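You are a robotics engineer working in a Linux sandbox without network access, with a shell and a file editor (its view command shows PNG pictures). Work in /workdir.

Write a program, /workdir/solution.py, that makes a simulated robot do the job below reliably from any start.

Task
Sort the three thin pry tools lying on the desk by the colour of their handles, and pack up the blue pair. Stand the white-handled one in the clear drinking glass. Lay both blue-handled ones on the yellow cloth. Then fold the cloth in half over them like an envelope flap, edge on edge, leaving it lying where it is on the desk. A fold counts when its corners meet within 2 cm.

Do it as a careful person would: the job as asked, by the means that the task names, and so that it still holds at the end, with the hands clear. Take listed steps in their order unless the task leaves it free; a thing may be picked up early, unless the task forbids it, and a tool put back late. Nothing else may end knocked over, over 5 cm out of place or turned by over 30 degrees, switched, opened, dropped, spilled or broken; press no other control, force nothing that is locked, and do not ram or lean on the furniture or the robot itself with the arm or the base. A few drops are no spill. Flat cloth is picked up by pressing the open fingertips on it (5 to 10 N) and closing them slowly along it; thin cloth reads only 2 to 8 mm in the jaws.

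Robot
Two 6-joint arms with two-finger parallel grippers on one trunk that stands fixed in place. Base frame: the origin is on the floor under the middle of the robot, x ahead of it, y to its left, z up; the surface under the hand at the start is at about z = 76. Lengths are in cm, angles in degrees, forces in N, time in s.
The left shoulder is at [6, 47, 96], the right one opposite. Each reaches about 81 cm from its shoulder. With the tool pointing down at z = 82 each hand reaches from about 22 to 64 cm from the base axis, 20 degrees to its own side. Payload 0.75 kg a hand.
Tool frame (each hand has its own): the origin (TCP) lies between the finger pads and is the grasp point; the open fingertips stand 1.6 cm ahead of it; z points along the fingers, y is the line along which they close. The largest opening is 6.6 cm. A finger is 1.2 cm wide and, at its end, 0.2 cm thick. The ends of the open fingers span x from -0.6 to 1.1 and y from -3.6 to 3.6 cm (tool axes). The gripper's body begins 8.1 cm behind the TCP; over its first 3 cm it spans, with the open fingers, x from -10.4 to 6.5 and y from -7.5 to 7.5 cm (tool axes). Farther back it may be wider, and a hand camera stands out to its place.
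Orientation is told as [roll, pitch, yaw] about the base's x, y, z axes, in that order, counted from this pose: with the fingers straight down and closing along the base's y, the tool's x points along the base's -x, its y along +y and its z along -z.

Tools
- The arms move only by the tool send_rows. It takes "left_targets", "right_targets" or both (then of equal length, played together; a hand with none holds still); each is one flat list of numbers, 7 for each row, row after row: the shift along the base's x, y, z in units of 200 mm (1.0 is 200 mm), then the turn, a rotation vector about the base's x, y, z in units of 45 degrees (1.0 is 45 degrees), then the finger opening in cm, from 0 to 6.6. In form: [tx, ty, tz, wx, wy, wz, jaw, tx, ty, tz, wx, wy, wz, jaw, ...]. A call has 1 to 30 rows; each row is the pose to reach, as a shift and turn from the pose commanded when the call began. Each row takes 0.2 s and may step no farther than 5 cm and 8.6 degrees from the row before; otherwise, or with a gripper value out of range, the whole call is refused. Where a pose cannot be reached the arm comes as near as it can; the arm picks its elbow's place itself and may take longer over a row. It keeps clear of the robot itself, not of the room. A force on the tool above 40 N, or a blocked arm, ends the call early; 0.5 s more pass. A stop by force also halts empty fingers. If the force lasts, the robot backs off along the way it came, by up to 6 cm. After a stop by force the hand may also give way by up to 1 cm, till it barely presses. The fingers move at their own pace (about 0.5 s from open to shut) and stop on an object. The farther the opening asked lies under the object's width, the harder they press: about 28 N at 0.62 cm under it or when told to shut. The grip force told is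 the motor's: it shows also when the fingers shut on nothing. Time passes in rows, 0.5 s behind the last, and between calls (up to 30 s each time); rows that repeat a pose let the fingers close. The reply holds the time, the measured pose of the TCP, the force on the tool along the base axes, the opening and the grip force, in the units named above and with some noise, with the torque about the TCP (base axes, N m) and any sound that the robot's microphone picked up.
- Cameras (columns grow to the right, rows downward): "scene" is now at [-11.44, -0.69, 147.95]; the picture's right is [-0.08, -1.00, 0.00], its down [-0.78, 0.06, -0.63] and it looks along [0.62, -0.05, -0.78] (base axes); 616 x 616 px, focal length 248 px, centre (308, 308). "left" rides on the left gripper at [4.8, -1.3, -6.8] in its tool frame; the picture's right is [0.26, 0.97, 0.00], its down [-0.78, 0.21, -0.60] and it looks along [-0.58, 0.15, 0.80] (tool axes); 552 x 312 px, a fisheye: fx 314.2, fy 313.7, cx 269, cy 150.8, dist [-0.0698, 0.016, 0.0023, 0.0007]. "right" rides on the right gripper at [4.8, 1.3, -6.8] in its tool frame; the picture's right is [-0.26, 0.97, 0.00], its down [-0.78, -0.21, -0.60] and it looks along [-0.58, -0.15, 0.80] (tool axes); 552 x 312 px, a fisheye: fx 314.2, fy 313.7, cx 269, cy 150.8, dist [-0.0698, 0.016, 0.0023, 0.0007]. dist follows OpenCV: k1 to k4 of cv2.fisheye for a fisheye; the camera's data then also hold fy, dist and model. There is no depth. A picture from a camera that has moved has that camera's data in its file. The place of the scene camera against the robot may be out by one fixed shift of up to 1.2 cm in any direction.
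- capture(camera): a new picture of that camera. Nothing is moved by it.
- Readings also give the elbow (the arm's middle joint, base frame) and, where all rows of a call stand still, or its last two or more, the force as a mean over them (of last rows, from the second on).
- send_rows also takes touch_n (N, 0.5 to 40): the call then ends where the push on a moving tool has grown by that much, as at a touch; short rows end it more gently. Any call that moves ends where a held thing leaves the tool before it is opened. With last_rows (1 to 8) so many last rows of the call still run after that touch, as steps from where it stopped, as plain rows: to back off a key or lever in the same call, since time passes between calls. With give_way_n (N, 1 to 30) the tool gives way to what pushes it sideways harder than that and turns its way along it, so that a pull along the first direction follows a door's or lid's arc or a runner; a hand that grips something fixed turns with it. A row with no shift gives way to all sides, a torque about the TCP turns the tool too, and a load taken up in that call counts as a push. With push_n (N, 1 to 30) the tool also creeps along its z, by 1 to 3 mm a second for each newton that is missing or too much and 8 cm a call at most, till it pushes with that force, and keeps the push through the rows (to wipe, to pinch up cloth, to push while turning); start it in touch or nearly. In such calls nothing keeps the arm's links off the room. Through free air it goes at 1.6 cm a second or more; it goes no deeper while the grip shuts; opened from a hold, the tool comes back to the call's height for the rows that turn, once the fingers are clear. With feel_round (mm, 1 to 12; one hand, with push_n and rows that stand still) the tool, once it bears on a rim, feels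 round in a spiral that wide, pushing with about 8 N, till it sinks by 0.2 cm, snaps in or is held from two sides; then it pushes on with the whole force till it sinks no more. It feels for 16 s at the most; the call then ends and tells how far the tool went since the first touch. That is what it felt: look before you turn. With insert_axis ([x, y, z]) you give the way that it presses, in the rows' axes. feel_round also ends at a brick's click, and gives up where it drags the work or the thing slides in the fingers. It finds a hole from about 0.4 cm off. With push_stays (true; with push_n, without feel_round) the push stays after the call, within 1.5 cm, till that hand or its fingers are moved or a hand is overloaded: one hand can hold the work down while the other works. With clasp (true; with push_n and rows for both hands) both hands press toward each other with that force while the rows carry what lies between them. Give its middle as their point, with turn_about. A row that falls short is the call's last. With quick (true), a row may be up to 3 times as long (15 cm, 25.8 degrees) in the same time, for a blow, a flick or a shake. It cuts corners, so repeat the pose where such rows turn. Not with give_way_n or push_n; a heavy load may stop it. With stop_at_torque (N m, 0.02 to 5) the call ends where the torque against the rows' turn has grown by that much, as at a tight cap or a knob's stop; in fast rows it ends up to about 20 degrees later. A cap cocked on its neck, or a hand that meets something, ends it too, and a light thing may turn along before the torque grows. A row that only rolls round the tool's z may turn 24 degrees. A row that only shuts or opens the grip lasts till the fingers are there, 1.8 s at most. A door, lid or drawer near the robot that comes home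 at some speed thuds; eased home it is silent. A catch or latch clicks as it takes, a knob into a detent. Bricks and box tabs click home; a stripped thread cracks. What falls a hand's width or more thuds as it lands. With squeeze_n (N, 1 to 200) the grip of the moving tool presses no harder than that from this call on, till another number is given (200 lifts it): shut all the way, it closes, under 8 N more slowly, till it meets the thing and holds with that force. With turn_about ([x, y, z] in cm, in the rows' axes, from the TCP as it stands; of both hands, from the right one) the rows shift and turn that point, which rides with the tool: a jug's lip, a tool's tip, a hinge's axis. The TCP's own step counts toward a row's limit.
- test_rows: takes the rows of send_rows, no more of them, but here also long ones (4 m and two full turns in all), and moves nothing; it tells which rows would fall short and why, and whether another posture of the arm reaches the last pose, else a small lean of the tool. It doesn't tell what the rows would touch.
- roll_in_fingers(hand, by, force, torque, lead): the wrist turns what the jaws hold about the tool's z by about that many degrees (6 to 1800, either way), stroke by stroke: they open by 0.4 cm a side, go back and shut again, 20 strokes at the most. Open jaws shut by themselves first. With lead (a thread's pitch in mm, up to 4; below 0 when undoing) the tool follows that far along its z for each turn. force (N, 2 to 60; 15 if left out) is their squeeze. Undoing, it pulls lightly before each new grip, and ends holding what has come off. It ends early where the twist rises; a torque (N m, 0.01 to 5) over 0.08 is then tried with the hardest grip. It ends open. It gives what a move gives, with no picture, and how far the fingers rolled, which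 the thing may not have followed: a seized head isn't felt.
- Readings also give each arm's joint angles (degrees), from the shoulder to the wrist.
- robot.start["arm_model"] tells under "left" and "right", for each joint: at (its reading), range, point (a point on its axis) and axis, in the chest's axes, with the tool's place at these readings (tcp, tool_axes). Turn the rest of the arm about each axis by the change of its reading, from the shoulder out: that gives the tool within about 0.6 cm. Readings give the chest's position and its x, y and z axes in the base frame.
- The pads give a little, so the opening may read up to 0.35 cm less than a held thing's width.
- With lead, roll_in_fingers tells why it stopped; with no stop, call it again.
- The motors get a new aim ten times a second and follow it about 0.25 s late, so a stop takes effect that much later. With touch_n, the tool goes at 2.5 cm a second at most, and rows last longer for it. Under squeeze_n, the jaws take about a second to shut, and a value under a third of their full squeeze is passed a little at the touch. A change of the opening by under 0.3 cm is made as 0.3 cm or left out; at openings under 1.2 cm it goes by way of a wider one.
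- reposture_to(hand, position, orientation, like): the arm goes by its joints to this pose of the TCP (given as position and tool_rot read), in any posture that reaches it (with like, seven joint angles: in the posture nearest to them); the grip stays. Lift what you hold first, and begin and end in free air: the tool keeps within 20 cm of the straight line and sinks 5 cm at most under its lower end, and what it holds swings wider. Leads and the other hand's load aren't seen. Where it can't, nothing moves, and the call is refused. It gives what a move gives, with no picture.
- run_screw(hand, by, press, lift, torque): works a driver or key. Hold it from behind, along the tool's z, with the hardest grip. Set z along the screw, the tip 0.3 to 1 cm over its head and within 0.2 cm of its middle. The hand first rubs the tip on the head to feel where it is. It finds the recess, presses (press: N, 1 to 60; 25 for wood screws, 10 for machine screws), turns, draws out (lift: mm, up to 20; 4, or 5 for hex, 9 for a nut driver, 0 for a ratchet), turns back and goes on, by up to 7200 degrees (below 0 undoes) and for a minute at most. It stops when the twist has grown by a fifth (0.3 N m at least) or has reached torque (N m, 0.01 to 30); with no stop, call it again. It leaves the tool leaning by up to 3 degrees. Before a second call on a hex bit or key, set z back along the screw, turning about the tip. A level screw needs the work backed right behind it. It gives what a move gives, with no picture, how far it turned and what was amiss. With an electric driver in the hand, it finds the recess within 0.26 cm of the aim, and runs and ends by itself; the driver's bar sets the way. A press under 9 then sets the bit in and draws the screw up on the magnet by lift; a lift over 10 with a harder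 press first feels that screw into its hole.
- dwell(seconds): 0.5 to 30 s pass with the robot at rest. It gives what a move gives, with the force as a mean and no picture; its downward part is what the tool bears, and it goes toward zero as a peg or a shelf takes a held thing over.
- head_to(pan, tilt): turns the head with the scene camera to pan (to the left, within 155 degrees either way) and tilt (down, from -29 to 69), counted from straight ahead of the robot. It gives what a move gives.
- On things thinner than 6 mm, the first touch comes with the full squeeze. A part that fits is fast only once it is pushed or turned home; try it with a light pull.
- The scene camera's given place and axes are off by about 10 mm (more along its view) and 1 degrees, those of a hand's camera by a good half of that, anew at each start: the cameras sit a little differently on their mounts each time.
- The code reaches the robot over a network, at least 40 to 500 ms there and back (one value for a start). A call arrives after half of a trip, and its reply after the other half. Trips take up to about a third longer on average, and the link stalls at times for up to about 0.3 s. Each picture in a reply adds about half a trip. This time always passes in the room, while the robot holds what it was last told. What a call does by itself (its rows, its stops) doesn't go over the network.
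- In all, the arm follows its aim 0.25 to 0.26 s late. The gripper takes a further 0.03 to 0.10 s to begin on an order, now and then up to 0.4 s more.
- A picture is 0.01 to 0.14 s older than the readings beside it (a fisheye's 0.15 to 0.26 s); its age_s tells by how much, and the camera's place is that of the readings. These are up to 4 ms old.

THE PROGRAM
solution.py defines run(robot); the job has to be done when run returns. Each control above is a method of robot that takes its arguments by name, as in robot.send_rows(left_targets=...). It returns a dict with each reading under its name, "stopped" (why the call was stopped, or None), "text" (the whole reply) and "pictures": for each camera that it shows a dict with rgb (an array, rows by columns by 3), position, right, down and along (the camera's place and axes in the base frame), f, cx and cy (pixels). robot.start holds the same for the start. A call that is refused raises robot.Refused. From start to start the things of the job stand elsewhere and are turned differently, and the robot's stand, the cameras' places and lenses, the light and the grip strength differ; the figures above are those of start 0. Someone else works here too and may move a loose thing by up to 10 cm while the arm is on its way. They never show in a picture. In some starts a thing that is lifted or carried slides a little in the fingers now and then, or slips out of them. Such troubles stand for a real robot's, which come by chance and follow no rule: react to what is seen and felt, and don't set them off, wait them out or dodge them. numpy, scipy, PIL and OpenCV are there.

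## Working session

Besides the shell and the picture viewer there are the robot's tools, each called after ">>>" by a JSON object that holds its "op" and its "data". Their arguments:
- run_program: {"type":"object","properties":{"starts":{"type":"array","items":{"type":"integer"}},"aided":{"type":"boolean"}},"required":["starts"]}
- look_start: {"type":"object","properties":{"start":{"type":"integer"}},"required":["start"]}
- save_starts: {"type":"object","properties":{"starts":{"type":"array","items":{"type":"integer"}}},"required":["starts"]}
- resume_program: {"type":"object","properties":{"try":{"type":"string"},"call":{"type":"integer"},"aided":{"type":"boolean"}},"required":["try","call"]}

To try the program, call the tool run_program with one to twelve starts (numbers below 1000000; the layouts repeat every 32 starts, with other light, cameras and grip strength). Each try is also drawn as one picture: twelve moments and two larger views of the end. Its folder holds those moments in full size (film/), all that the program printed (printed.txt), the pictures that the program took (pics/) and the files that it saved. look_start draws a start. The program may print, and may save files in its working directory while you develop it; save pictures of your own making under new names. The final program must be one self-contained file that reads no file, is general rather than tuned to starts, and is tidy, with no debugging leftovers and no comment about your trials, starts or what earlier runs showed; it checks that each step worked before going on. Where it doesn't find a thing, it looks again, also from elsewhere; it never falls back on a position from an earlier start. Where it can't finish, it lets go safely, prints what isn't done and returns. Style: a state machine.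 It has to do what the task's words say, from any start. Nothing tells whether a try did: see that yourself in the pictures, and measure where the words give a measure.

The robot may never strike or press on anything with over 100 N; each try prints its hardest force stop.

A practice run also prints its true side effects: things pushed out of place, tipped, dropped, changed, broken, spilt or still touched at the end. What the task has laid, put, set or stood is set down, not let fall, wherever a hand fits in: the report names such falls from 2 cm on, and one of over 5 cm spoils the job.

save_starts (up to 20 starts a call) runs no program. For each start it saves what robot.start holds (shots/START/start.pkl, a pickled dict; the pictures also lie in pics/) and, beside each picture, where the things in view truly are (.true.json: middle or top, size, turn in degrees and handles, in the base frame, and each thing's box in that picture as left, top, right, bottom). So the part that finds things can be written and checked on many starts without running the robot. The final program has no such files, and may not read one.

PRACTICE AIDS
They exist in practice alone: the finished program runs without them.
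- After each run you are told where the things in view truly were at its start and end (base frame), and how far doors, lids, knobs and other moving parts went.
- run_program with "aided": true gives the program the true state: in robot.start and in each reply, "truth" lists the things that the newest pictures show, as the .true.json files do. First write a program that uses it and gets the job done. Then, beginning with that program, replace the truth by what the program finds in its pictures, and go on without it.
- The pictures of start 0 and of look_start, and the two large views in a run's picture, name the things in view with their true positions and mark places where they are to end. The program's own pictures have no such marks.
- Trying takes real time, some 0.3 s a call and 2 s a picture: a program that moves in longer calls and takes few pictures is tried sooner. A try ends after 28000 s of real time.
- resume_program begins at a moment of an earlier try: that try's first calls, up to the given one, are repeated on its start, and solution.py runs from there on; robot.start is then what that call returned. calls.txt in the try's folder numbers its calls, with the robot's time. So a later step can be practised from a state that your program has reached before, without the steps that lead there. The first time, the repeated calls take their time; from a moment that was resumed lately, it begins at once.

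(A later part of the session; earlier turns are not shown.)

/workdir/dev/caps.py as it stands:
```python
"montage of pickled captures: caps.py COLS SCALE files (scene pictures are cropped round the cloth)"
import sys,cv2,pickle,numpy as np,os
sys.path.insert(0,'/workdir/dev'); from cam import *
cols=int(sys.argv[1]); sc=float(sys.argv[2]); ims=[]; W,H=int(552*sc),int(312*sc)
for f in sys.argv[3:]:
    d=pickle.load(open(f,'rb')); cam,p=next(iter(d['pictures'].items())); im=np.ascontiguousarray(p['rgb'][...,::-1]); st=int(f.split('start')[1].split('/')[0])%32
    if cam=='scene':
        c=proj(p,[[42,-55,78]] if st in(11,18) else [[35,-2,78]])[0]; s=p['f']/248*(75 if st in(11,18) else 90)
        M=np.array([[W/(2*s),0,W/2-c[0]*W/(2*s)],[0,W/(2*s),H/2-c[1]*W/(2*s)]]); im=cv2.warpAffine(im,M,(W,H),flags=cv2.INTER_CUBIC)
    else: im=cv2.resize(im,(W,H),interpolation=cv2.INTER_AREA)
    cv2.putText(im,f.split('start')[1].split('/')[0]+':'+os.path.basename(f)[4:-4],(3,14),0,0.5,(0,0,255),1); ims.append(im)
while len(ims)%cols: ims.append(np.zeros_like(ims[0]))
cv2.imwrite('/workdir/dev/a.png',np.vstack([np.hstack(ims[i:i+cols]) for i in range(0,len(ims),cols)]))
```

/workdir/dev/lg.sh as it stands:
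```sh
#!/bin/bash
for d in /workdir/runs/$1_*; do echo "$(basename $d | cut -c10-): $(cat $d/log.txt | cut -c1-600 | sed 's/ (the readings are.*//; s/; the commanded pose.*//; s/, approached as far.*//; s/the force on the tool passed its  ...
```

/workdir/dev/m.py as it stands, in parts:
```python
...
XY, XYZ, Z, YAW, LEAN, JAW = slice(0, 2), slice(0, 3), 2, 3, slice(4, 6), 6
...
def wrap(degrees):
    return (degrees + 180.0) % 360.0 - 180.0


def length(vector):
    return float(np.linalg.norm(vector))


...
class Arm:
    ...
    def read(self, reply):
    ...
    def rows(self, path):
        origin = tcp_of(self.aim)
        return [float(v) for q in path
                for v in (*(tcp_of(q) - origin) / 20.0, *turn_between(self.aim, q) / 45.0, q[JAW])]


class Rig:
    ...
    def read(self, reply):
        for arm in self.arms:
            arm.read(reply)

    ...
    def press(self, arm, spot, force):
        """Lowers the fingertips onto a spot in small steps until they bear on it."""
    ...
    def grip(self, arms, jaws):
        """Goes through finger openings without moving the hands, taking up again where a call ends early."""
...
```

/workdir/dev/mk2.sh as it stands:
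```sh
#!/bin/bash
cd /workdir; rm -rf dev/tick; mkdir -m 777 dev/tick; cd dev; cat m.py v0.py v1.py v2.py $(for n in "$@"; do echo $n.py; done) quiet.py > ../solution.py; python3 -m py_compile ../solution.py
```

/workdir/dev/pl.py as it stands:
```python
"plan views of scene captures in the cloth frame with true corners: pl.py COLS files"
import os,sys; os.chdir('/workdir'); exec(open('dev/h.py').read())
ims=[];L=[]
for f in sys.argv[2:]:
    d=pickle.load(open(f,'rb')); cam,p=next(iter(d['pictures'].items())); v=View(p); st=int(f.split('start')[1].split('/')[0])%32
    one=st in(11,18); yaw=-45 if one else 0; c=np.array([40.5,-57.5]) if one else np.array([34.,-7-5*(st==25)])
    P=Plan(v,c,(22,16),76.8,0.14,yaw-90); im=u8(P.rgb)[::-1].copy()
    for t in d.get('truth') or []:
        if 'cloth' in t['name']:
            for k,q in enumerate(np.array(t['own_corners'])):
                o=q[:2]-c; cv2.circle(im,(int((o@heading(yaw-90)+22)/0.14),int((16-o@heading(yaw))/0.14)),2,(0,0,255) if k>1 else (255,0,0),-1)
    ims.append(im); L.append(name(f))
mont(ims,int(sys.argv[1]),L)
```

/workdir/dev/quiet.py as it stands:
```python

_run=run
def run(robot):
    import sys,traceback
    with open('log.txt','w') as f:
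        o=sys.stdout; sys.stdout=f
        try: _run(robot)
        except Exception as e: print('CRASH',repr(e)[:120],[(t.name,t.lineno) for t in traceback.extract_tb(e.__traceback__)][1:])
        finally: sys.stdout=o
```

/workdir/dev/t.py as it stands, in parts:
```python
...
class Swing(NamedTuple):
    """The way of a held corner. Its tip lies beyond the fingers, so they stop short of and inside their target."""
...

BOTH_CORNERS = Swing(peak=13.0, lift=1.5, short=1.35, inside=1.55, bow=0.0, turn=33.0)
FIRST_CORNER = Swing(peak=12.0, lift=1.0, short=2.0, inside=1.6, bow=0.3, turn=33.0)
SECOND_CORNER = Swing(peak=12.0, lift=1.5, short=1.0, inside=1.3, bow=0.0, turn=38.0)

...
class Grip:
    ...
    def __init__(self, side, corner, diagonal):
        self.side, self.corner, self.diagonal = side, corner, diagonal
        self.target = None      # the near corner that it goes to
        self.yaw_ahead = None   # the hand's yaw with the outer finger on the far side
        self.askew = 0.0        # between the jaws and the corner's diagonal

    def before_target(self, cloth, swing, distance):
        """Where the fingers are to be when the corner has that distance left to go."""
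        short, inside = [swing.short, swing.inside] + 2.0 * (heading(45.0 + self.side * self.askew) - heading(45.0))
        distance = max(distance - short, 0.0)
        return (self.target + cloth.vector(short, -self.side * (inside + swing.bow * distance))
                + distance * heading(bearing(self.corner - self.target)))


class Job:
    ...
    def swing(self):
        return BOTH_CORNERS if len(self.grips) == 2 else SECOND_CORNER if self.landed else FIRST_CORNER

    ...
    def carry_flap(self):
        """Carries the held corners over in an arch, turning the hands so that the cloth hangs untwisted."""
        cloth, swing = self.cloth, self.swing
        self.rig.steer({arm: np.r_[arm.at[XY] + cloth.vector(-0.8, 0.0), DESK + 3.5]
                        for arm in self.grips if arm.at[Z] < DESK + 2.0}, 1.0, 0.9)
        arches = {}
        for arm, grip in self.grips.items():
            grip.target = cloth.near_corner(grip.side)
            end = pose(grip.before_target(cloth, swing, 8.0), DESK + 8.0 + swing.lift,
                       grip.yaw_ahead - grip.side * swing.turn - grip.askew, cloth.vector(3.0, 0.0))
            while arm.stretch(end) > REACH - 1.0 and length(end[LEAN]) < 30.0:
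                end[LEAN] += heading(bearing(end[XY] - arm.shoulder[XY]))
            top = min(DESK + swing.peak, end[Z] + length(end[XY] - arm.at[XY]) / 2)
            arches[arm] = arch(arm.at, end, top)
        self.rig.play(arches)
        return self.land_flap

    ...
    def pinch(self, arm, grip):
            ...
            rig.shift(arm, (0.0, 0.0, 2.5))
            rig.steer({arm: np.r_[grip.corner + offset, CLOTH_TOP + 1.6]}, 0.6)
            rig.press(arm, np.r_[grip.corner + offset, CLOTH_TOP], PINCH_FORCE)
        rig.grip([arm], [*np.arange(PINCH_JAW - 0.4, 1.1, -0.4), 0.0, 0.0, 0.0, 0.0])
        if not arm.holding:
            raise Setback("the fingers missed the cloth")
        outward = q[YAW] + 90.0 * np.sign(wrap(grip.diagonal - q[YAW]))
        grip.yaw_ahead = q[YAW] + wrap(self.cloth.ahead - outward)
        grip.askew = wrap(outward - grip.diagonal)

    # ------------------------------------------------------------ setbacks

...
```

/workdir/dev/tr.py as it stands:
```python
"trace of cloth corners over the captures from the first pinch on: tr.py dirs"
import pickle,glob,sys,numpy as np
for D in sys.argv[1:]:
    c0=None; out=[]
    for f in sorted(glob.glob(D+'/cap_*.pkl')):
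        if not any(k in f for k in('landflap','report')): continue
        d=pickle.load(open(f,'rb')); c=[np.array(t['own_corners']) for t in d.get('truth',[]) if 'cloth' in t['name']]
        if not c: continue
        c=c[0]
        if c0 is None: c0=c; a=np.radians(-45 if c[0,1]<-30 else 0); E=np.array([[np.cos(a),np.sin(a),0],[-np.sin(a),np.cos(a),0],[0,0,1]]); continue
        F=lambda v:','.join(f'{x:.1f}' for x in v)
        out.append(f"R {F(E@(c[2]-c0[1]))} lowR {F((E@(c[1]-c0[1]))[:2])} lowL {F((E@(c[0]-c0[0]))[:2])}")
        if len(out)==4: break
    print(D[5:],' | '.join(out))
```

View /workdir/dev/a.png

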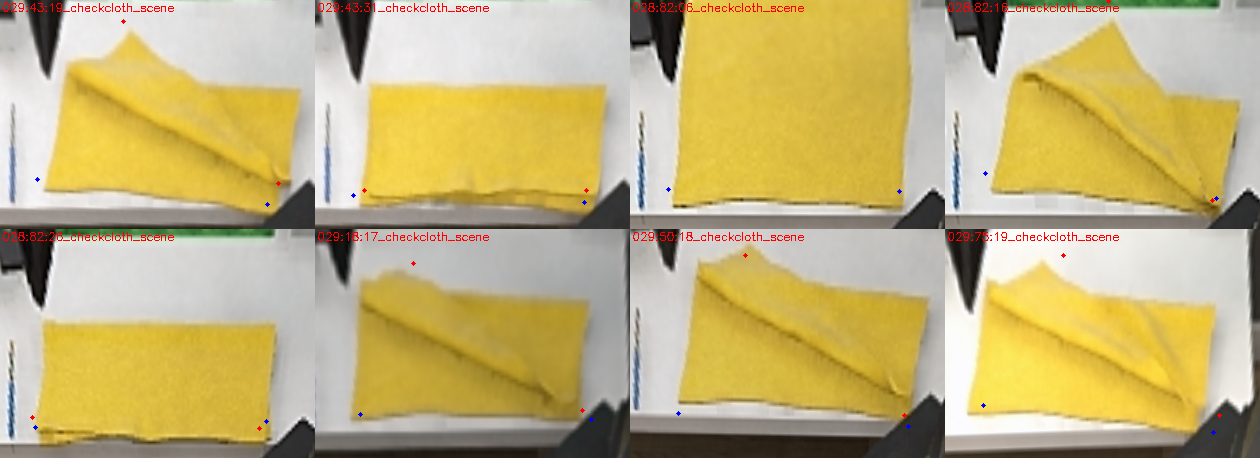

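```bash
cd /workdir && python3 dev/tr.py runs/028_start{18,50,82} runs/029_start{18,43,50,75,82}
```

```text
028_start18 R 6.9,0.6,13.1 lowR -3.0,0.8 lowL 2.1,0.4 | R 1.6,2.1,10.7 lowR -3.0,0.8 lowL 2.1,0.4 | R -1.4,2.0,5.7 lowR -3.1,0.7 lowL 2.1,0.4 | R -2.2,1.9,2.4 lowR -3.0,0.8 lowL 2.1,0.4
028_start50 R 5.9,-0.8,11.7 lowR -1.9,0.1 lowL 1.6,-0.1 | R 2.4,0.8,9.0 lowR -1.9,0.1 lowL 1.6,-0.1 | R 0.4,0.6,4.8 lowR -1.9,0.1 lowL 1.6,-0.2 | R -0.2,0.4,2.2 lowR -1.9,0.1 lowL 1.6,-0.2
028_start82 R 7.0,-0.1,11.8 lowR -2.3,0.6 lowL 1.6,0.4 | R 4.2,-0.2,9.0 lowR -2.3,0.6 lowL 1.6,0.4 | R -0.3,2.3,5.0 lowR -2.5,0.6 lowL 1.6,0.5 | R -1.3,1.8,2.4 lowR -2.5,0.6 lowL 1.6,0.5
029_start18 R 7.3,4.0,7.8 lowR -0.1,0.1 lowL 0.1,0.0 | R 4.6,3.3,5.3 lowR -0.1,0.1 lowL 0.1,0.0 | R 2.3,2.3,2.6 lowR -0.4,0.1 lowL 0.1,0.0 | R 1.3,1.6,2.0 lowR -1.2,-0.1 lowL 0.1,-0.2
029_start43 R 8.8,1.3,8.2 lowR -0.3,0.0 lowL 0.4,0.1 | R 5.6,0.1,5.7 lowR -0.4,0.1 lowL 0.4,0.1 | R 3.0,-0.2,2.7 lowR -0.9,0.1 lowL 0.5,0.1 | R 1.8,0.4,2.0 lowR -2.4,0.6 lowL 0.9,0.4
029_start50 R 6.0,3.2,8.0 lowR -0.1,-0.0 lowL 0.1,-0.0 | R 4.4,3.0,5.3 lowR -0.1,-0.0 lowL 0.1,-0.0 | R 2.2,1.6,2.7 lowR -0.8,-0.1 lowL 0.1,-0.0 | R 1.1,1.1,2.5 lowR -2.5,-0.4 lowL 0.1,-0.4
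029_start75 R 9.8,1.3,8.9 lowR -1.8,0.5 lowL 1.3,0.3 | R 3.7,-0.0,6.5 lowR -1.8,0.4 lowL 1.3,0.3 | R 1.3,0.4,3.4 lowR -2.2,0.5 lowL 1.3,0.4 | R 0.4,0.8,2.7 lowR -2.4,0.6 lowL 1.4,0.3
029_start82 R 5.9,1.5,8.8 lowR -2.1,0.4 lowL 1.3,0.3 | R 2.8,3.0,6.0 lowR -2.2,0.4 lowL 1.3,0.3 | R 0.5,2.1,3.1 lowR -3.0,0.4 lowL 1.3,0.1 | R -0.8,1.7,2.5 lowR -4.7,0.2 lowL 1.1,-0.3
```

```bash
cd /workdir/dev && python3 - <<'E'
t=open('t.py').read()
def rep(s,a,b,n=1):
    assert s.count(a)==n,(a,s.count(a)); return s.replace(a,b)
t=rep(t,"""        self.askew = 0.0        # between the jaws and the corner's diagonal
""","""        self.askew = 0.0        # between the jaws and the corner's diagonal
        self.lean = 0.0         # of the hand as it pinched; a leaning hand leaves a shorter tip
""")
t=rep(t,"""        distance = max(distance - short, 0.0)
""","""        short -= 0.036 * self.lean
        distance = max(distance - short, 0.0)
""")
t=rep(t,"""        grip.askew = wrap(outward - grip.diagonal)
""","""        grip.askew = wrap(outward - grip.diagonal)
        grip.lean = length(q[LEAN])
""")
t=rep(t,"short=1.35, inside=1.55","short=1.6, inside=1.55")
t=rep(t,"FIRST_CORNER = Swing(peak=12.0, lift=1.0, short=2.0, inside=1.6, bow=0.3","FIRST_CORNER = Swing(peak=10.5, lift=3.0, short=2.2, inside=0.6, bow=0.5")
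t=rep(t,"lift=1.5, short=1.0, inside=1.3, bow=0.0, turn=38.0","lift=1.5, short=0.7, inside=1.3, bow=0.0, turn=38.0")
t=rep(t,"DESK + 8.0 + swing.lift,\n","DESK + min(8.0 + swing.lift, swing.peak - 0.7),\n")
open('t.py','w').write(t)
E
cat > p.py <<'E'
ONLY_FOLD=False
PAR1=[{},{},dict(lift1=2.0,peak1=9.5),dict(lift1=2.0,peak1=9.5)]
E
cd /workdir; bash dev/mk2.sh t d p
```

```text
(no output)
```

>>> {"op": "run_program", "data": {"starts": [11,18,43,50,75,82,107,114], "aided": true}}

```text
start 11: the program ran to its end; ended at 466 s after 394 calls; force stops 6, the hardest at 48 N; side effects: none; picture: runs/037_start11/film.png
truly, at the start (base frame, cm): pry tool middle [59.6, -32.7, 76.4], turned -135.0 degrees; beaker top [64.8, -51.4, 77.2], turned 140.0 degrees; pry tool middle [56.0, -36.2, 76.4], turned -135.0 degrees; microfibre cloth middle [44.5, -61.9, 76.3], its own corners [[44.8, -38.3, 76.3], [21.8, -61.0, 76.4], [44.1, -84.4, 76.5], [67.0, -61.7, 76.7]], 100% lying open; pry tool middle [52.5, -39.8, 76.4], turned -135.0 degrees; right desk area top [44.5, -61.8, 76.0], turned -135.0 degrees; rinsing glass middle [64.8, -51.4, 80.6], turned 140.0 degrees
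truly, at the end (base frame, cm): pry tool middle [66.0, -51.3, 82.6], turned 91.0 degrees; beaker top [64.8, -51.4, 77.2], turned 140.0 degrees; pry tool middle [39.4, -58.3, 76.8], turned -57.0 degrees; microfibre cloth middle [44.3, -62.2, 76.3], its own corners [[45.1, -38.5, 76.3], [21.9, -61.2, 76.4], [43.1, -84.5, 76.3], [66.6, -62.7, 76.7]], 100% lying open; pry tool middle [37.3, -56.0, 76.8], turned -57.0 degrees; right desk area top [44.5, -61.8, 76.0], turned -135.0 degrees
truly, parts that move: task lamp switch slides from 0 (shut) to 7 (open) mm: 0 at the start, 0 to 0 on the way, 0 at the end; start button slides from 0 (shut) to 3 (open) mm: -0 at the start, -0 to -0 on the way, -0 at the end; b button slides from 0 (shut) to 3 (open) mm: -0 at the start, -0 to -0 on the way, -0 at the end; joystick turns from 0 (shut) to -12 (open) degrees: -0 at the start, -0 to -0 on the way, -0 at the end; arcade control panel turns from 0 (shut) to 75 (open) degrees: -0 at the start, -0 to -0 on the way, -0 at the end; y button slides from 0 (shut) to 3 (open) mm: -0 at the start, -0 to -0 on the way, -0 at the end; select button slides from 0 (shut) to 3 (open) mm: -0 at the start, -0 to -0 on the way, -0 at the end; a button slides from 0 (shut) to 3 (open) mm: -0 at the start, -0 to -0 on the way, -0 at the end

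start 18: the program ran to its end; ended at 391 s after 346 calls; force stops 0; side effects: none; picture: runs/037_start18/film.png
truly, at the start (base frame, cm): pry tool middle [59.6, -32.7, 76.4], turned -135.0 degrees; beaker top [64.9, -49.8, 77.2], turned 30.0 degrees; pry tool middle [56.0, -36.2, 76.4], turned -135.0 degrees; microfibre cloth middle [44.5, -61.9, 76.3], its own corners [[44.8, -38.2, 76.3], [21.8, -61.0, 76.4], [44.1, -84.4, 76.5], [67.0, -61.7, 76.7]], 100% lying open; pry tool middle [52.5, -39.8, 76.4], turned -135.0 degrees; right desk area top [44.6, -61.8, 76.0], turned -135.0 degrees; rinsing glass middle [64.9, -49.8, 80.6], turned 30.0 degrees
truly, at the end (base frame, cm): pry tool middle [65.0, -48.5, 82.6], turned 56.0 degrees; beaker top [64.9, -49.8, 77.2], turned 30.0 degrees; microfibre cloth middle [38.8, -55.3, 76.7], its own corners [[43.2, -37.4, 76.3], [22.4, -62.2, 76.4], [23.0, -62.2, 77.1], [43.3, -37.8, 77.5]], 52% lying open; right desk area top [44.6, -61.8, 76.0], turned -135.0 degrees; rinsing glass middle [64.9, -49.8, 80.6], turned 30.0 degrees
truly, parts that move: task lamp switch slides from 0 (shut) to 7 (open) mm: 0 at the start, 0 to 0 on the way, 0 at the end; start button slides from 0 (shut) to 3 (open) mm: -0 at the start, -0 to -0 on the way, -0 at the end; select button slides from 0 (shut) to 3 (open) mm: -0 at the start, -0 to -0 on the way, -0 at the end; joystick turns from 0 (shut) to -12 (open) degrees: -0 at the start, -0 to -0 on the way, -0 at the end; b button slides from 0 (shut) to 3 (open) mm: -0 at the start, -0 to -0 on the way, -0 at the end; arcade control panel turns from 0 (shut) to 75 (open) degrees: -0 at the start, -0 to -0 on the way, -0 at the end; y button slides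 from 0 (shut) to 3 (open) mm: -0 at the start, -0 to -0 on the way, -0 at the end; x button slides from 0 (shut) to 3 (open) mm: -0 at the start, -0 to -0 on the way, -0 at the end

start 43: the program ran to its end; ended at 380 s after 283 calls; force stops 0; side effects: none; picture: runs/037_start43/film.png
truly, at the start (base frame, cm): pry tool middle [59.6, -32.7, 76.4], turned -135.0 degrees; beaker top [64.8, -51.4, 77.2], turned 140.0 degrees; pry tool middle [56.0, -36.2, 76.4], turned -135.0 degrees; microfibre cloth middle [44.5, -61.9, 76.3], its own corners [[44.8, -38.3, 76.3], [21.8, -61.0, 76.4], [44.1, -84.4, 76.5], [67.0, -61.7, 76.7]], 100% lying open; pry tool middle [52.5, -39.8, 76.4], turned -135.0 degrees; right desk area top [44.5, -61.8, 76.0], turned -135.0 degrees
truly, at the end (base frame, cm): pry tool middle [66.0, -51.2, 82.6], turned 153.0 degrees; beaker top [64.8, -51.4, 77.2], turned 140.0 degrees; microfibre cloth middle [38.1, -57.8, 76.8], its own corners [[45.0, -38.7, 76.3], [21.7, -61.1, 76.5], [20.9, -64.9, 78.3], [51.8, -58.9, 76.3]], 52% lying open; pry tool middle [37.7, -56.1, 76.8], turned -54.0 degrees; right desk area top [44.5, -61.8, 76.0], turned -135.0 degrees
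truly, parts that move: start button slides from 0 (shut) to 3 (open) mm: -0 at the start, -0 to -0 on the way, -0 at the end; select button slides from 0 (shut) to 3 (open) mm: -0 at the start, -0 to -0 on the way, -0 at the end; b button slides from 0 (shut) to 3 (open) mm: -0 at the start, -0 to -0 on the way, -0 at the end; joystick turns from 0 (shut) to -12 (open) degrees: -0 at the start, -0 to -0 on the way, -0 at the end; a button slides from 0 (shut) to 3 (open) mm: -0 at the start, -0 to -0 on the way, -0 at the end; arcade control panel turns from 0 (shut) to 75 (open) degrees: -0 at the start, -0 to -0 on the way, -0 at the end; r button slides from 0 (shut) to 3 (open) mm: -0 at the start, -0 to -0 on the way, -0 at the end; y button slides from 0 (shut) to 3 (open) mm: -0 at the start, -0 to -0 on the way, -0 at the end

start 50: the program ran to its end; ended at 391 s after 327 calls; force stops 0; side effects: none; picture: runs/037_start50/film.png
truly, at the start (base frame, cm): pry tool middle [59.6, -32.7, 76.4], turned -135.0 degrees; beaker top [64.9, -49.8, 77.2], turned 30.0 degrees; pry tool middle [56.0, -36.2, 76.4], turned -135.0 degrees; microfibre cloth middle [44.5, -61.9, 76.3], its own corners [[44.8, -38.3, 76.3], [21.8, -61.0, 76.4], [44.1, -84.4, 76.5], [67.0, -61.7, 76.7]], 100% lying open; pry tool middle [52.5, -39.8, 76.4], turned -135.0 degrees; right desk area top [44.5, -61.8, 76.0], turned -135.0 degrees; rinsing glass middle [64.9, -49.8, 80.6], turned 30.0 degrees
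truly, at the end (base frame, cm): pry tool middle [65.5, -48.8, 82.6], turned 148.0 degrees; beaker top [64.9, -49.8, 77.2], turned 30.0 degrees; pry tool middle [38.5, -58.2, 76.8], turned -36.0 degrees; microfibre cloth middle [37.9, -54.7, 77.1], its own corners [[44.8, -39.0, 76.3], [22.3, -62.3, 76.4], [24.2, -60.4, 77.3], [47.5, -39.8, 77.1]], 40% lying open; pry tool middle [36.6, -55.9, 76.8], turned -42.0 degrees; right desk area top [44.5, -61.8, 76.0], turned -135.0 degrees; rinsing glass middle [64.9, -49.8, 80.6], turned 30.0 degrees
truly, parts that move: start button slides from 0 (shut) to 3 (open) mm: -0 at the start, -0 to -0 on the way, -0 at the end; joystick turns from 0 (shut) to -12 (open) degrees: -0 at the start, -0 to -0 on the way, -0 at the end; arcade control panel turns from 0 (shut) to 75 (open) degrees: -0 at the start, -0 to -0 on the way, -0 at the end; r button slides from 0 (shut) to 3 (open) mm: -0 at the start, -0 to -0 on the way, -0 at the end; select button slides from 0 (shut) to 3 (open) mm: -0 at the start, -0 to -0 on the way, -0 at the end; b button slides from 0 (shut) to 3 (open) mm: -0 at the start, -0 to -0 on the way, -0 at the end; a button slides from 0 (shut) to 3 (open) mm: -0 at the start, -0 to -0 on the way, -0 at the end; y button slides from 0 (shut) to 3 (open) mm: -0 at the start, -0 to -0 on the way, -0 at the end

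start 75: the program ran to its end; ended at 452 s after 349 calls; force stops 0; side effects: none; picture: runs/037_start75/film.png
truly, at the start (base frame, cm): pry tool middle [59.6, -32.7, 76.4], turned -135.0 degrees; beaker top [64.8, -51.4, 77.2], turned 140.0 degrees; pry tool middle [56.0, -36.2, 76.4], turned -135.0 degrees; microfibre cloth middle [44.5, -61.9, 76.3], its own corners [[44.8, -38.3, 76.3], [21.8, -61.0, 76.4], [44.1, -84.4, 76.5], [67.0, -61.7, 76.7]], 100% lying open; pry tool middle [52.5, -39.8, 76.4], turned -135.0 degrees; right desk area top [44.5, -61.8, 76.0], turned -135.0 degrees
truly, at the end (base frame, cm): pry tool middle [66.0, -51.2, 82.6], turned 116.0 degrees; beaker top [64.9, -51.4, 77.2], turned 140.0 degrees; microfibre cloth middle [38.6, -55.7, 76.7], its own corners [[44.7, -38.3, 76.3], [21.9, -61.2, 76.4], [22.4, -61.7, 77.6], [44.1, -38.5, 77.0]], 53% lying open; pry tool middle [38.2, -56.3, 76.8], turned -56.0 degrees; right desk area top [44.5, -61.8, 76.0], turned -135.0 degrees
truly, parts that move: start button slides from 0 (shut) to 3 (open) mm: -0 at the start, -0 to -0 on the way, -0 at the end; joystick turns from 0 (shut) to -12 (open) degrees: -0 at the start, -0 to -0 on the way, -0 at the end; b button slides from 0 (shut) to 3 (open) mm: -0 at the start, -0 to -0 on the way, -0 at the end; arcade control panel turns from 0 (shut) to 75 (open) degrees: -0 at the start, -0 to -0 on the way, -0 at the end; a button slides from 0 (shut) to 3 (open) mm: -0 at the start, -0 to -0 on the way, -0 at the end; y button slides from 0 (shut) to 3 (open) mm: -0 at the start, -0 to -0 on the way, -0 at the end; x button slides from 0 (shut) to 3 (open) mm: -0 at the start, -0 to -0 on the way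, -0 at the end; l button slides from 0 (shut) to 3 (open) mm: -0 at the start, -0 to -0 on the way, -0 at the end

start 82: the program ran to its end; ended at 476 s after 340 calls; force stops 0; side effects: none; picture: runs/037_start82/film.png
truly, at the start (base frame, cm): pry tool middle [59.6, -32.7, 76.4], turned -135.0 degrees; beaker top [64.9, -49.8, 77.2], turned 30.0 degrees; pry tool middle [56.0, -36.2, 76.4], turned -135.0 degrees; microfibre cloth middle [44.5, -61.9, 76.3], its own corners [[44.8, -38.3, 76.3], [21.8, -61.0, 76.4], [44.1, -84.4, 76.5], [67.0, -61.7, 76.7]], 100% lying open; pry tool middle [52.5, -39.8, 76.4], turned -135.0 degrees; right desk area top [44.5, -61.8, 76.0], turned -135.0 degrees; rinsing glass middle [64.9, -49.8, 80.6], turned 30.0 degrees
truly, at the end (base frame, cm): pry tool middle [65.7, -48.7, 82.6], turned 114.0 degrees; beaker top [65.2, -49.7, 77.2], turned 34.0 degrees; pry tool middle [39.3, -51.8, 76.8], turned -17.0 degrees; microfibre cloth middle [39.1, -50.7, 77.3], its own corners [[42.7, -35.8, 70.1], [27.0, -62.3, 76.5], [28.5, -62.1, 77.0], [41.6, -38.4, 76.9]], 33% lying open; pry tool middle [37.2, -50.6, 76.8], turned -27.0 degrees; right desk area top [44.5, -61.8, 76.0], turned -135.0 degrees
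truly, parts that move: task lamp switch slides from 0 (shut) to 7 (open) mm: 0 at the start, 0 to 0 on the way, 0 at the end; start button slides from 0 (shut) to 3 (open) mm: -0 at the start, -0 to -0 on the way, -0 at the end; joystick turns from 0 (shut) to -12 (open) degrees: -0 at the start, -0 to -0 on the way, -0 at the end; arcade control panel turns from 0 (shut) to 75 (open) degrees: -0 at the start, -0 to -0 on the way, -0 at the end; select button slides from 0 (shut) to 3 (open) mm: -0 at the start, -0 to -0 on the way, -0 at the end; b button slides from 0 (shut) to 3 (open) mm: -0 at the start, -0 to -0 on the way, -0 at the end; a button slides from 0 (shut) to 3 (open) mm: -0 at the start, -0 to -0 on the way, -0 at the end; r button slides from 0 (shut) to 3 (open) mm: -0 at the start, -0 to -0 on the way, -0 at the end

start 107: the program ran to its end; ended at 399 s after 349 calls; force stops 0; side effects: none; picture: runs/037_start107/film.png
truly, at the start (base frame, cm): pry tool middle [59.6, -32.7, 76.4], turned -135.0 degrees; beaker top [64.8, -51.4, 77.2], turned 140.0 degrees; pry tool middle [56.0, -36.2, 76.4], turned -135.0 degrees; microfibre cloth middle [44.5, -61.9, 76.3], its own corners [[44.8, -38.3, 76.3], [21.8, -61.0, 76.4], [44.1, -84.4, 76.5], [67.0, -61.7, 76.7]], 100% lying open; pry tool middle [52.5, -39.8, 76.4], turned -135.0 degrees; right desk area top [44.5, -61.8, 76.0], turned -135.0 degrees; rinsing glass middle [64.8, -51.4, 80.6], turned 140.0 degrees
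truly, at the end (base frame, cm): pry tool middle [66.0, -50.9, 82.6], turned 148.0 degrees; beaker top [64.8, -51.4, 77.2], turned 140.0 degrees; microfibre cloth middle [38.4, -55.6, 76.7], its own corners [[44.5, -38.2, 76.3], [21.9, -61.2, 76.4], [21.9, -62.0, 77.2], [43.4, -38.3, 77.1]], 53% lying open; right desk area top [44.5, -61.8, 76.0], turned -135.0 degrees
truly, parts that move: task lamp switch slides from 0 (shut) to 7 (open) mm: 0 at the start, 0 to 0 on the way, 0 at the end; start button slides from 0 (shut) to 3 (open) mm: -0 at the start, -0 to -0 on the way, -0 at the end; select button slides from 0 (shut) to 3 (open) mm: -0 at the start, -0 to -0 on the way, -0 at the end; b button slides from 0 (shut) to 3 (open) mm: -0 at the start, -0 to -0 on the way, -0 at the end; joystick turns from 0 (shut) to -12 (open) degrees: -0 at the start, -0 to -0 on the way, -0 at the end; a button slides from 0 (shut) to 3 (open) mm: -0 at the start, -0 to -0 on the way, -0 at the end; arcade control panel turns from 0 (shut) to 75 (open) degrees: -0 at the start, -0 to -0 on the way, -0 at the end; y button slides from 0 (shut) to 3 (open) mm: -0 at the start, -0 to -0 on the way, -0 at the end

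start 114: the program ran to its end; ended at 288 s after 254 calls; force stops 0; side effects: none; picture: runs/037_start114/film.png
truly, at the start (base frame, cm): pry tool middle [59.6, -32.7, 76.4], turned -135.0 degrees; beaker top [64.9, -49.8, 77.2], turned 30.0 degrees; pry tool middle [56.0, -36.2, 76.4], turned -135.0 degrees; microfibre cloth middle [44.5, -61.9, 76.3], its own corners [[44.8, -38.2, 76.3], [21.8, -61.0, 76.4], [44.1, -84.4, 76.5], [67.0, -61.7, 76.7]], 100% lying open; pry tool middle [52.5, -39.8, 76.4], turned -135.0 degrees; right desk area top [44.6, -61.8, 76.0], turned -135.0 degrees; rinsing glass middle [64.9, -49.8, 80.6], turned 30.0 degrees
truly, at the end (base frame, cm): pry tool middle [65.4, -48.6, 82.6], turned 99.0 degrees; beaker top [64.9, -49.8, 77.2], turned 30.0 degrees; pry tool middle [38.7, -57.5, 76.8], turned -42.0 degrees; microfibre cloth middle [39.8, -58.1, 76.9], its own corners [[44.9, -38.9, 76.3], [22.3, -62.0, 76.5], [23.2, -62.2, 77.5], [51.4, -51.4, 77.5]], 52% lying open; pry tool middle [36.7, -55.3, 76.8], turned -38.0 degrees; right desk area top [44.6, -61.8, 76.0], turned -135.0 degrees
truly, parts that move: task lamp switch slides from 0 (shut) to 7 (open) mm: 0 at the start, 0 to 0 on the way, 0 at the end; joystick turns from 0 (shut) to -12 (open) degrees: -0 at the start, -0 to -0 on the way, -0 at the end; arcade control panel turns from 0 (shut) to 75 (open) degrees: -0 at the start, -0 to -0 on the way, -0 at the end; r button slides from 0 (shut) to 3 (open) mm: -0 at the start, -0 to -0 on the way, -0 at the end; start button slides from 0 (shut) to 3 (open) mm: -0 at the start, -0 to -0 on the way, -0 at the end; select button slides from 0 (shut) to 3 (open) mm: -0 at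 the start, -0 to -0 on the way, -0 at the end; b button slides from 0 (shut) to 3 (open) mm: -0 at the start, -0 to -0 on the way, -0 at the end; a button slides from 0 (shut) to 3 (open) mm: -0 at the start, -0 to -0 on the way, -0 at the end
```

```bash
cd /workdir && bash dev/lg.sh 037 | cut -c1-900; L=""; for s in 18 43 50 75 82 107 114; do L="$L $(ls runs/037_start$s/cap_*checkcloth_scene.pkl | sed -n '2p')"; done; for s in 18 50 75 82 107; do L="$L $(ls runs/037_start$s/cap_*checkcloth_scene.pkl | tail -1)"; done; python3 dev/pl.py 4 $L
```

```text
43: 0 e0.00+0.04/0.04g0.55 e0.00+0.04/0.05g0.55 pick_blue: the blue tool is not where it was e0.00+0.03/0.03g0.57 z 76.7 76.4 g0.57/-2 held [19.4 -8.7 0.] [2.8 -1.8 1.9] lag 0.2 LAID [19.5 -8.7 0.] [2.3 -3.2 1.8] 21.3 4.3 drag [0.4 0.] [-0.3 0.1] Done. 
50: 1 e0.07+0.05/0.28g0.58 e0.07+0.03/0.03g0.58 e0.06+0.03/0.04g0.58 z 76.7 76.9 g0.3/-1 held [17.4 -5.1 1.6] [1.9 0.1 2.4] lag 0.1 LAID [17.5 -5.1 1.6] [0.6 -0.3 2.3] 18.3 2.4 drag [0.3 0.] [-0.2 0.1] z 77.2 79.6 g0.38/44 held [2.7 1.4 0.8] [-0.1 2.7 0.9] lag 0.0 LAID [2.4 1.4 0.8] [-0.1 2.7 0.9] 2.9 2.8 drag [-0.1 0.1] [-0.2 0.1] Done. 
107: 2 lift1=2.0 peak1=9.5 e0.01+0.03/0.05g0.56 e-0.02+0.05/0.06g0.56 e0.02+0.04/0.17g0.56 z 76.7 76.5 g0.56/-4 held [22.5 -9.5 0.2] [2.5 -0.8 3.] lag 0.2 LAID [22.6 -9.4 0.2] [2.5 -2.3 1.5] 24.5 3.7 drag [0.5 0.1] [-0.3 0.1] z 76.9 78.7 g0.41/56 held [0.4 -2.1 2.6] [0.7 -0.5 0.8] lag -0.4 LAID [-0.6 -0.9 0.8] [0.6 -0.5 0.8] 1.4 1.1 drag [-0.5 -0.1] [-0.3 0.1] Done. 
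75: 3 lift1=2.0 peak1=9.5 e-0.01+0.04/0.07g0.55 e0.02+0.03/0.02g0.57 e0.02+0.03/0.07g0.55 z 76.7 76.5 g0.64/-0 held [20.1 -9.6 0.] [2.8 -0.7 2.1] lag -0.0 LAID [20.2 -9.5 0.] [2.5 -2.4 2.] 22.3 4.0 drag [0.6 0.1] [-0.4 0.1] z 77.1 78.7 g0.44/59 held [1. -1.8 2.6] [0.7 0. 1.2] lag -0.1 LAID [-0.3 -0.6 0.7] [0.7 0. 1.2] 0.9 1.4 drag [-0.1 -0.] [-0.4 0.1] Done. 
18: 4 e0.09+0.05/0.11g0.54 pick_blue: the blue tool is not where it was e0.05+0.04/0.04g0.57 e0.24+0.04/0.04g0.54 z 76.7 77.3 g0.27/0 held [21.4 -8.6 0.] [2. 0.7 2.7] lag 0.2 LAID [21.4 -8.6 0.] [0.8 -0.2 1.6] 23.0 1.8 drag [0.3 0.1] [-0.4 0.1] z 76.9 78.5 g0.42/45 held [1.7 -1.4 2.6] [0.4 0.4 0.7] lag -0.0 LAID [0.4 -0.2 1.2] [0.4 0.4 0.7] 1.3 0.9 drag [-2. 0.] [0. 0.1] Done. 
11: 5 e0.01+0.04/0.12g0.56 e0.01+0.03/0.08g0.56 e0.00+0.04/0.07g0.56 z 76.7 76.3 g0.65/-4 carry_flap: stopped in row 1 (right hand): the held thing left the tool pinch_corners: stopped in row 1 (right hand): at 47 N pinch_corners: stopped in row 1 (right hand): at 40 N pinch_corners: stopped in row 1 (right hand): at 46 N pinch_corners: stopped in row 1 (right hand): at 48 N pinch_corners: stopped in row 1 (right hand): at 41 N pinch_corners: stopped in row 1 (right hand): at 48 N Not done: fold the cloth 
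82: 6 lift1=2.0 peak1=9.5 e0.07+0.03/0.01g0.58 e0.07+0.03/0.03g0.58 e0.05+0.04/0.10g0.58 z 76.7 76.7 g0.7/-4 held [14.6 -2.9 2.4] [2.1 0.7 2.3] lag 0.3 LAID [14.6 -2.9 2.3] [1.1 0.5 0.7] 15.1 1.4 drag [0.1 0.] [-0.3 0.1] z 77.4 77.1 g0.67/70 held [1.7 -2.3 6.9] [0.8 1.3 0.5] lag -0.8 LAID [1.2 -2.5 6.8] [0.8 1.3 0.5] 7.4 1.6 drag [-3.7 0.5] [3. 3.5] Done. 
114: 7 lift1=2.0 peak1=9.5 e0.10+0.03/0.01g0.57 e0.07+0.03/0.05g0.57 e0.06+0.03/0.04g0.55 z 76.7 76.7 g0.52/-2 held [13.6 -3.7 1.2] [2.5 0.7 2.3] lag 0.2 LAID [13.6 -3.7 1.2] [0.8 0.5 1.] 14.1 1.4 drag [0.1 0.] [-0.2 0.1] Done. 
```

View /workdir/dev/a.png

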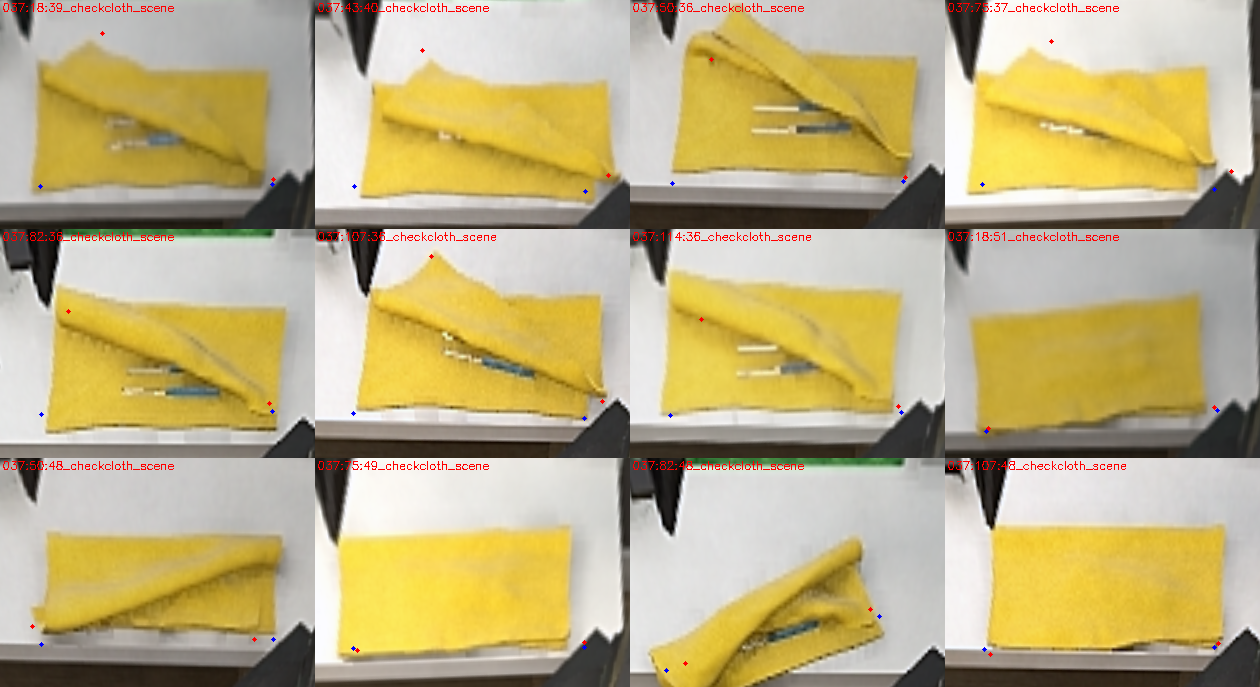

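```bash
cd /workdir && ls runs/037_start11/cap_* | tail -32 | xargs -n1 basename | tr '\n' ' '; grep -A14 "76.4\]" runs/037_start11/press.txt | head -60; python3 dev/caps.py 3 0.76 $(ls runs/037_start11/cap_*_{pinch,press,pinched}_* | sort | sed -n '1,9p')
```

```text
cap_18_checkblue_right.pkl cap_19_viewsround_right.pkl cap_20_findtool_right.pkl cap_21_pick_right.pkl cap_22_pick_right.pkl cap_23_layblue_right.pkl cap_24_checkblue_right.pkl cap_25_checkcloth_scene.pkl cap_26_pinch_right.pkl cap_27_pinch_right.pkl cap_28_pinch_right.pkl cap_29_press_right.pkl cap_30_pinched_right.pkl cap_31_report_scene.pkl cap_32_checkcloth_scene.pkl cap_33_pinch_right.pkl cap_34_pinch_right.pkl cap_35_checkcloth_scene.pkl cap_36_pinch_right.pkl cap_37_pinch_right.pkl cap_38_checkcloth_scene.pkl cap_39_pinch_right.pkl cap_40_pinch_right.pkl cap_41_checkcloth_scene.pkl cap_42_pinch_right.pkl cap_43_pinch_right.pkl cap_44_checkcloth_scene.pkl cap_45_pinch_right.pkl cap_46_pinch_right.pkl cap_47_checkcloth_scene.pkl cap_48_pinch_right.pkl cap_49_pinch_right.pkl right [ 45.  -83.3  76.4] yaw -4 lean 0
[[  0.11  -0.04   1.82  -0.35  -1.68   1.98   2.71]
 [  0.19  -0.11   1.79  -0.13   2.44  -1.58   3.67]
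 [  0.04  -0.06   1.43  -0.24   6.09  -4.86   3.39]
 [  0.03  -0.06   1.33  -0.09   7.33  -5.64   5.43]
 [  0.1   -0.01   1.16  -0.01  10.09  -8.22   6.12]
 [  0.13   0.06   1.05   0.13  13.07  -9.51   7.57]
 [  0.18   0.07   0.97   0.3   14.71 -10.16   9.12]
 [  0.19   0.07   0.94   0.52  13.02  -7.29  10.85]
 [  0.2    0.09   0.89   0.72  15.9   -8.63  11.93]
 [  0.2    0.08   0.89   0.97   6.62  -0.09  13.38]
 [  0.21   0.07   0.88   1.21   5.72   0.99  14.59]
 [  0.29   0.05   0.8    1.38   6.08   0.78  16.99]
 [  0.32   0.05   0.76   1.59   2.75   3.97  18.45]]
```

View /workdir/dev/a.png

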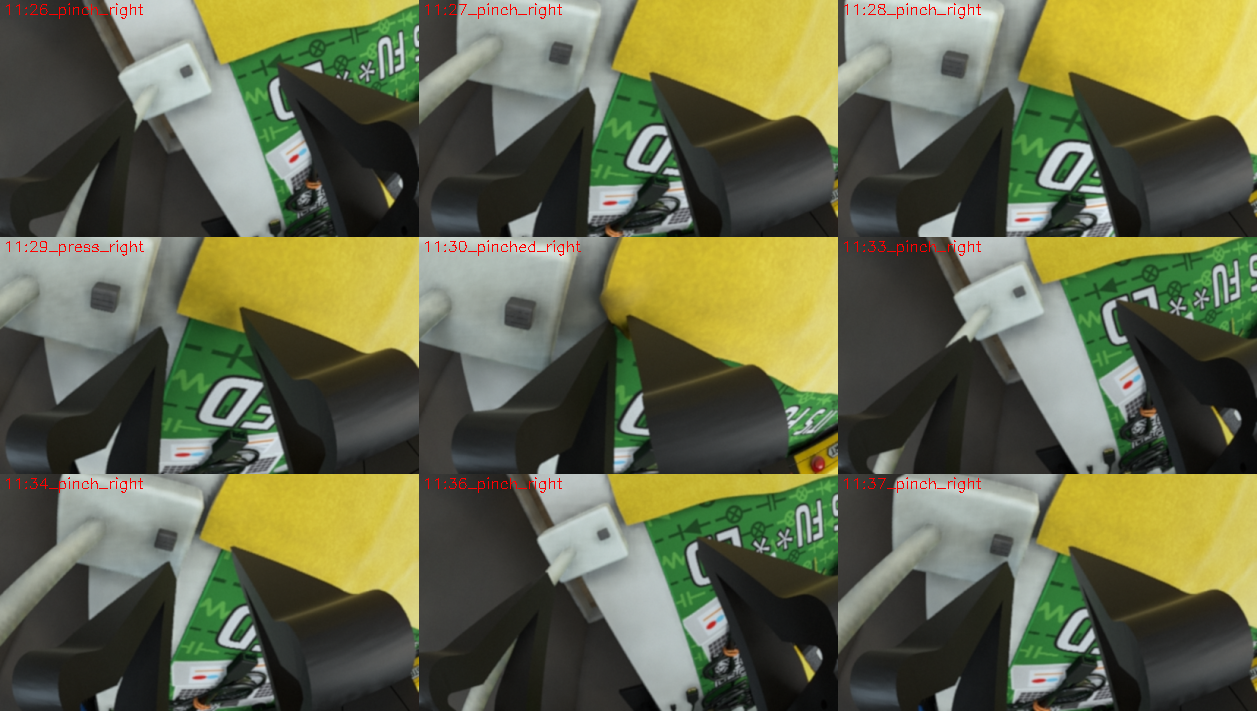

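```bash
cd /workdir && cat > dev/pr.py <<'E'
import glob,re,sys,numpy as np
out=[]
for f in sorted(glob.glob('runs/03[3-9]*/press.txt')+glob.glob('runs/04*/press.txt')):
    for blk in re.split(r'\n(?=left|right)',open(f).read()):
        h,*rows=blk.strip().split('\n')
        if not rows or len(rows[0])<5: continue
        A=np.array([[float(x) for x in r.strip('[] ').split()] for r in rows])
        least=np.minimum.accumulate(A[:,6]); hi=A[:,2]>0.55
        out.append(((A[:,6]-least)[hi].max() if hi.any() else 0,A[hi,6].max() if hi.any() else 0,A[-1,2],A[-1,6],'76.4' in h,f.split('/')[1],h[:5]))
for cloth in(False,True):
    O=[o for o in out if o[4]==cloth]; print(len(O),'touch z',np.percentile([o[2] for o in O],[0,10,50,90,100]))
    for o in sorted(O,key=lambda o:-o[0])[:8]: print('  ',np.round(o[:4],2),*o[5:])
print([(o[5][4:],o[6][0],o[2]) for o in out if o[4] and o[2]>0.2])
E
python3 dev/pr.py
```

```text
94 touch z [-0.09  -0.04   0.035  0.127  0.25 ]
   [2.38 5.03 0.12 9.58] 036_start4 left 
   [2.29 4.99 0.   9.95] 037_start43 right
   [ 2.14  6.83  0.06 18.64] 033_start8 left 
   [2.02 4.76 0.   9.46] 037_start43 right
   [1.87 6.24 0.13 9.57] 035_start24 left 
   [1.86 5.46 0.05 9.84] 037_start82 right
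   [1.84 5.   0.07 8.68] 037_start50 right
   [ 1.78  6.15 -0.04 12.5 ] 035_start117 left 
51 touch z [-0.24 -0.07  0.12  0.49  0.82]
   [15.74 18.45  0.76 18.45] 037_start11 right
   [11.84 15.78  0.47 17.86] 037_start107 right
   [ 9.38 12.94  0.32 14.33] 037_start75 right
   [ 8.33 10.98  0.82 10.98] 036_start4 left 
   [ 7.41 10.81  0.49 13.78] 037_start43 right
   [ 6.83 10.11  0.54 12.56] 035_start22 left 
   [4.67 7.09 0.55 8.6 ] 036_start2 left 
   [3.63 5.64 0.49 9.98] 033_start10 left 
[('start10', 'l', np.float64(0.49)), ('start12', 'l', np.float64(0.26)), ('start14', 'l', np.float64(0.34)), ('start5', 'l', np.float64(0.49)), ('start22', 'l', np.float64(0.54)), ('start24', 'l', np.float64(0.29)), ('start8', 'l', np.float64(0.49)), ('start9', 'l', np.float64(0.23)), ('start1', 'l', np.float64(0.55)), ('start2', 'l', np.float64(0.55)), ('start3', 'l', np.float64(0.36)), ('start4', 'l', np.float64(0.82)), ('start6', 'l', np.float64(0.31)), ('start7', 'l', np.float64(0.23)), ('start107', 'r', np.float64(0.47)), ('start11', 'r', np.float64(0.76)), ('start43', 'r', np.float64(0.49)), ('start75', 'r', np.float64(0.32))]
```

```bash
cd /workdir && python3 - <<'E'
import re,numpy as np
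for D in '037_start107 037_start75 037_start43 037_start18 037_start50 036_start4 035_start22'.split():
    for blk in re.split(r'\n(?=left|right)',open(f'runs/{D}/press.txt').read()):
        h,*rows=blk.strip().split('\n')
        if '76.4' in h:
            A=np.array([[float(x) for x in r.strip('[] ').split()] for r in rows])
            print(D[4:],h[:5],' '.join(f'{a[2]:.2f}:{a[6]:.0f}' for a in A),'| end xy',A[-1,:2]); break
E
```

```text
start107 right 1.62:4 1.35:4 1.08:4 1.02:7 0.99:7 0.91:9 0.81:10 0.78:12 0.74:13 0.67:14 0.57:16 0.47:18 | end xy [ 0.54 -0.05]
start75 right 1.55:4 1.51:5 1.24:5 1.06:6 1.00:7 0.79:8 0.75:9 0.71:10 0.64:11 0.58:13 0.45:14 0.32:14 | end xy [0.56 0.06]
start43 right 1.31:3 1.13:4 1.10:6 1.08:6 0.79:8 0.67:9 0.67:10 0.64:11 0.54:12 0.49:14 | end xy [0.46 0.07]
start18 right 1.41:4 1.31:5 1.01:5 0.75:5 0.61:5 0.27:5 0.21:6 0.13:8 0.10:10 0.05:14 | end xy [0.03 0.04]
start50 right 1.48:4 1.40:5 1.10:4 0.87:4 0.81:5 0.55:5 0.41:5 0.37:8 0.24:9 0.14:11 | end xy [ 0.12 -0.09]
start4 left  1.25:3 1.24:3 1.26:4 1.11:4 0.82:5 0.80:8 0.79:10 0.82:11 | end xy [ 0.23 -0.1 ]
start22 left  1.49:4 1.19:3 1.17:4 1.06:5 0.70:5 0.67:6 0.59:8 0.56:9 0.56:10 0.54:13 | end xy [ 0.2  -0.16]
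```

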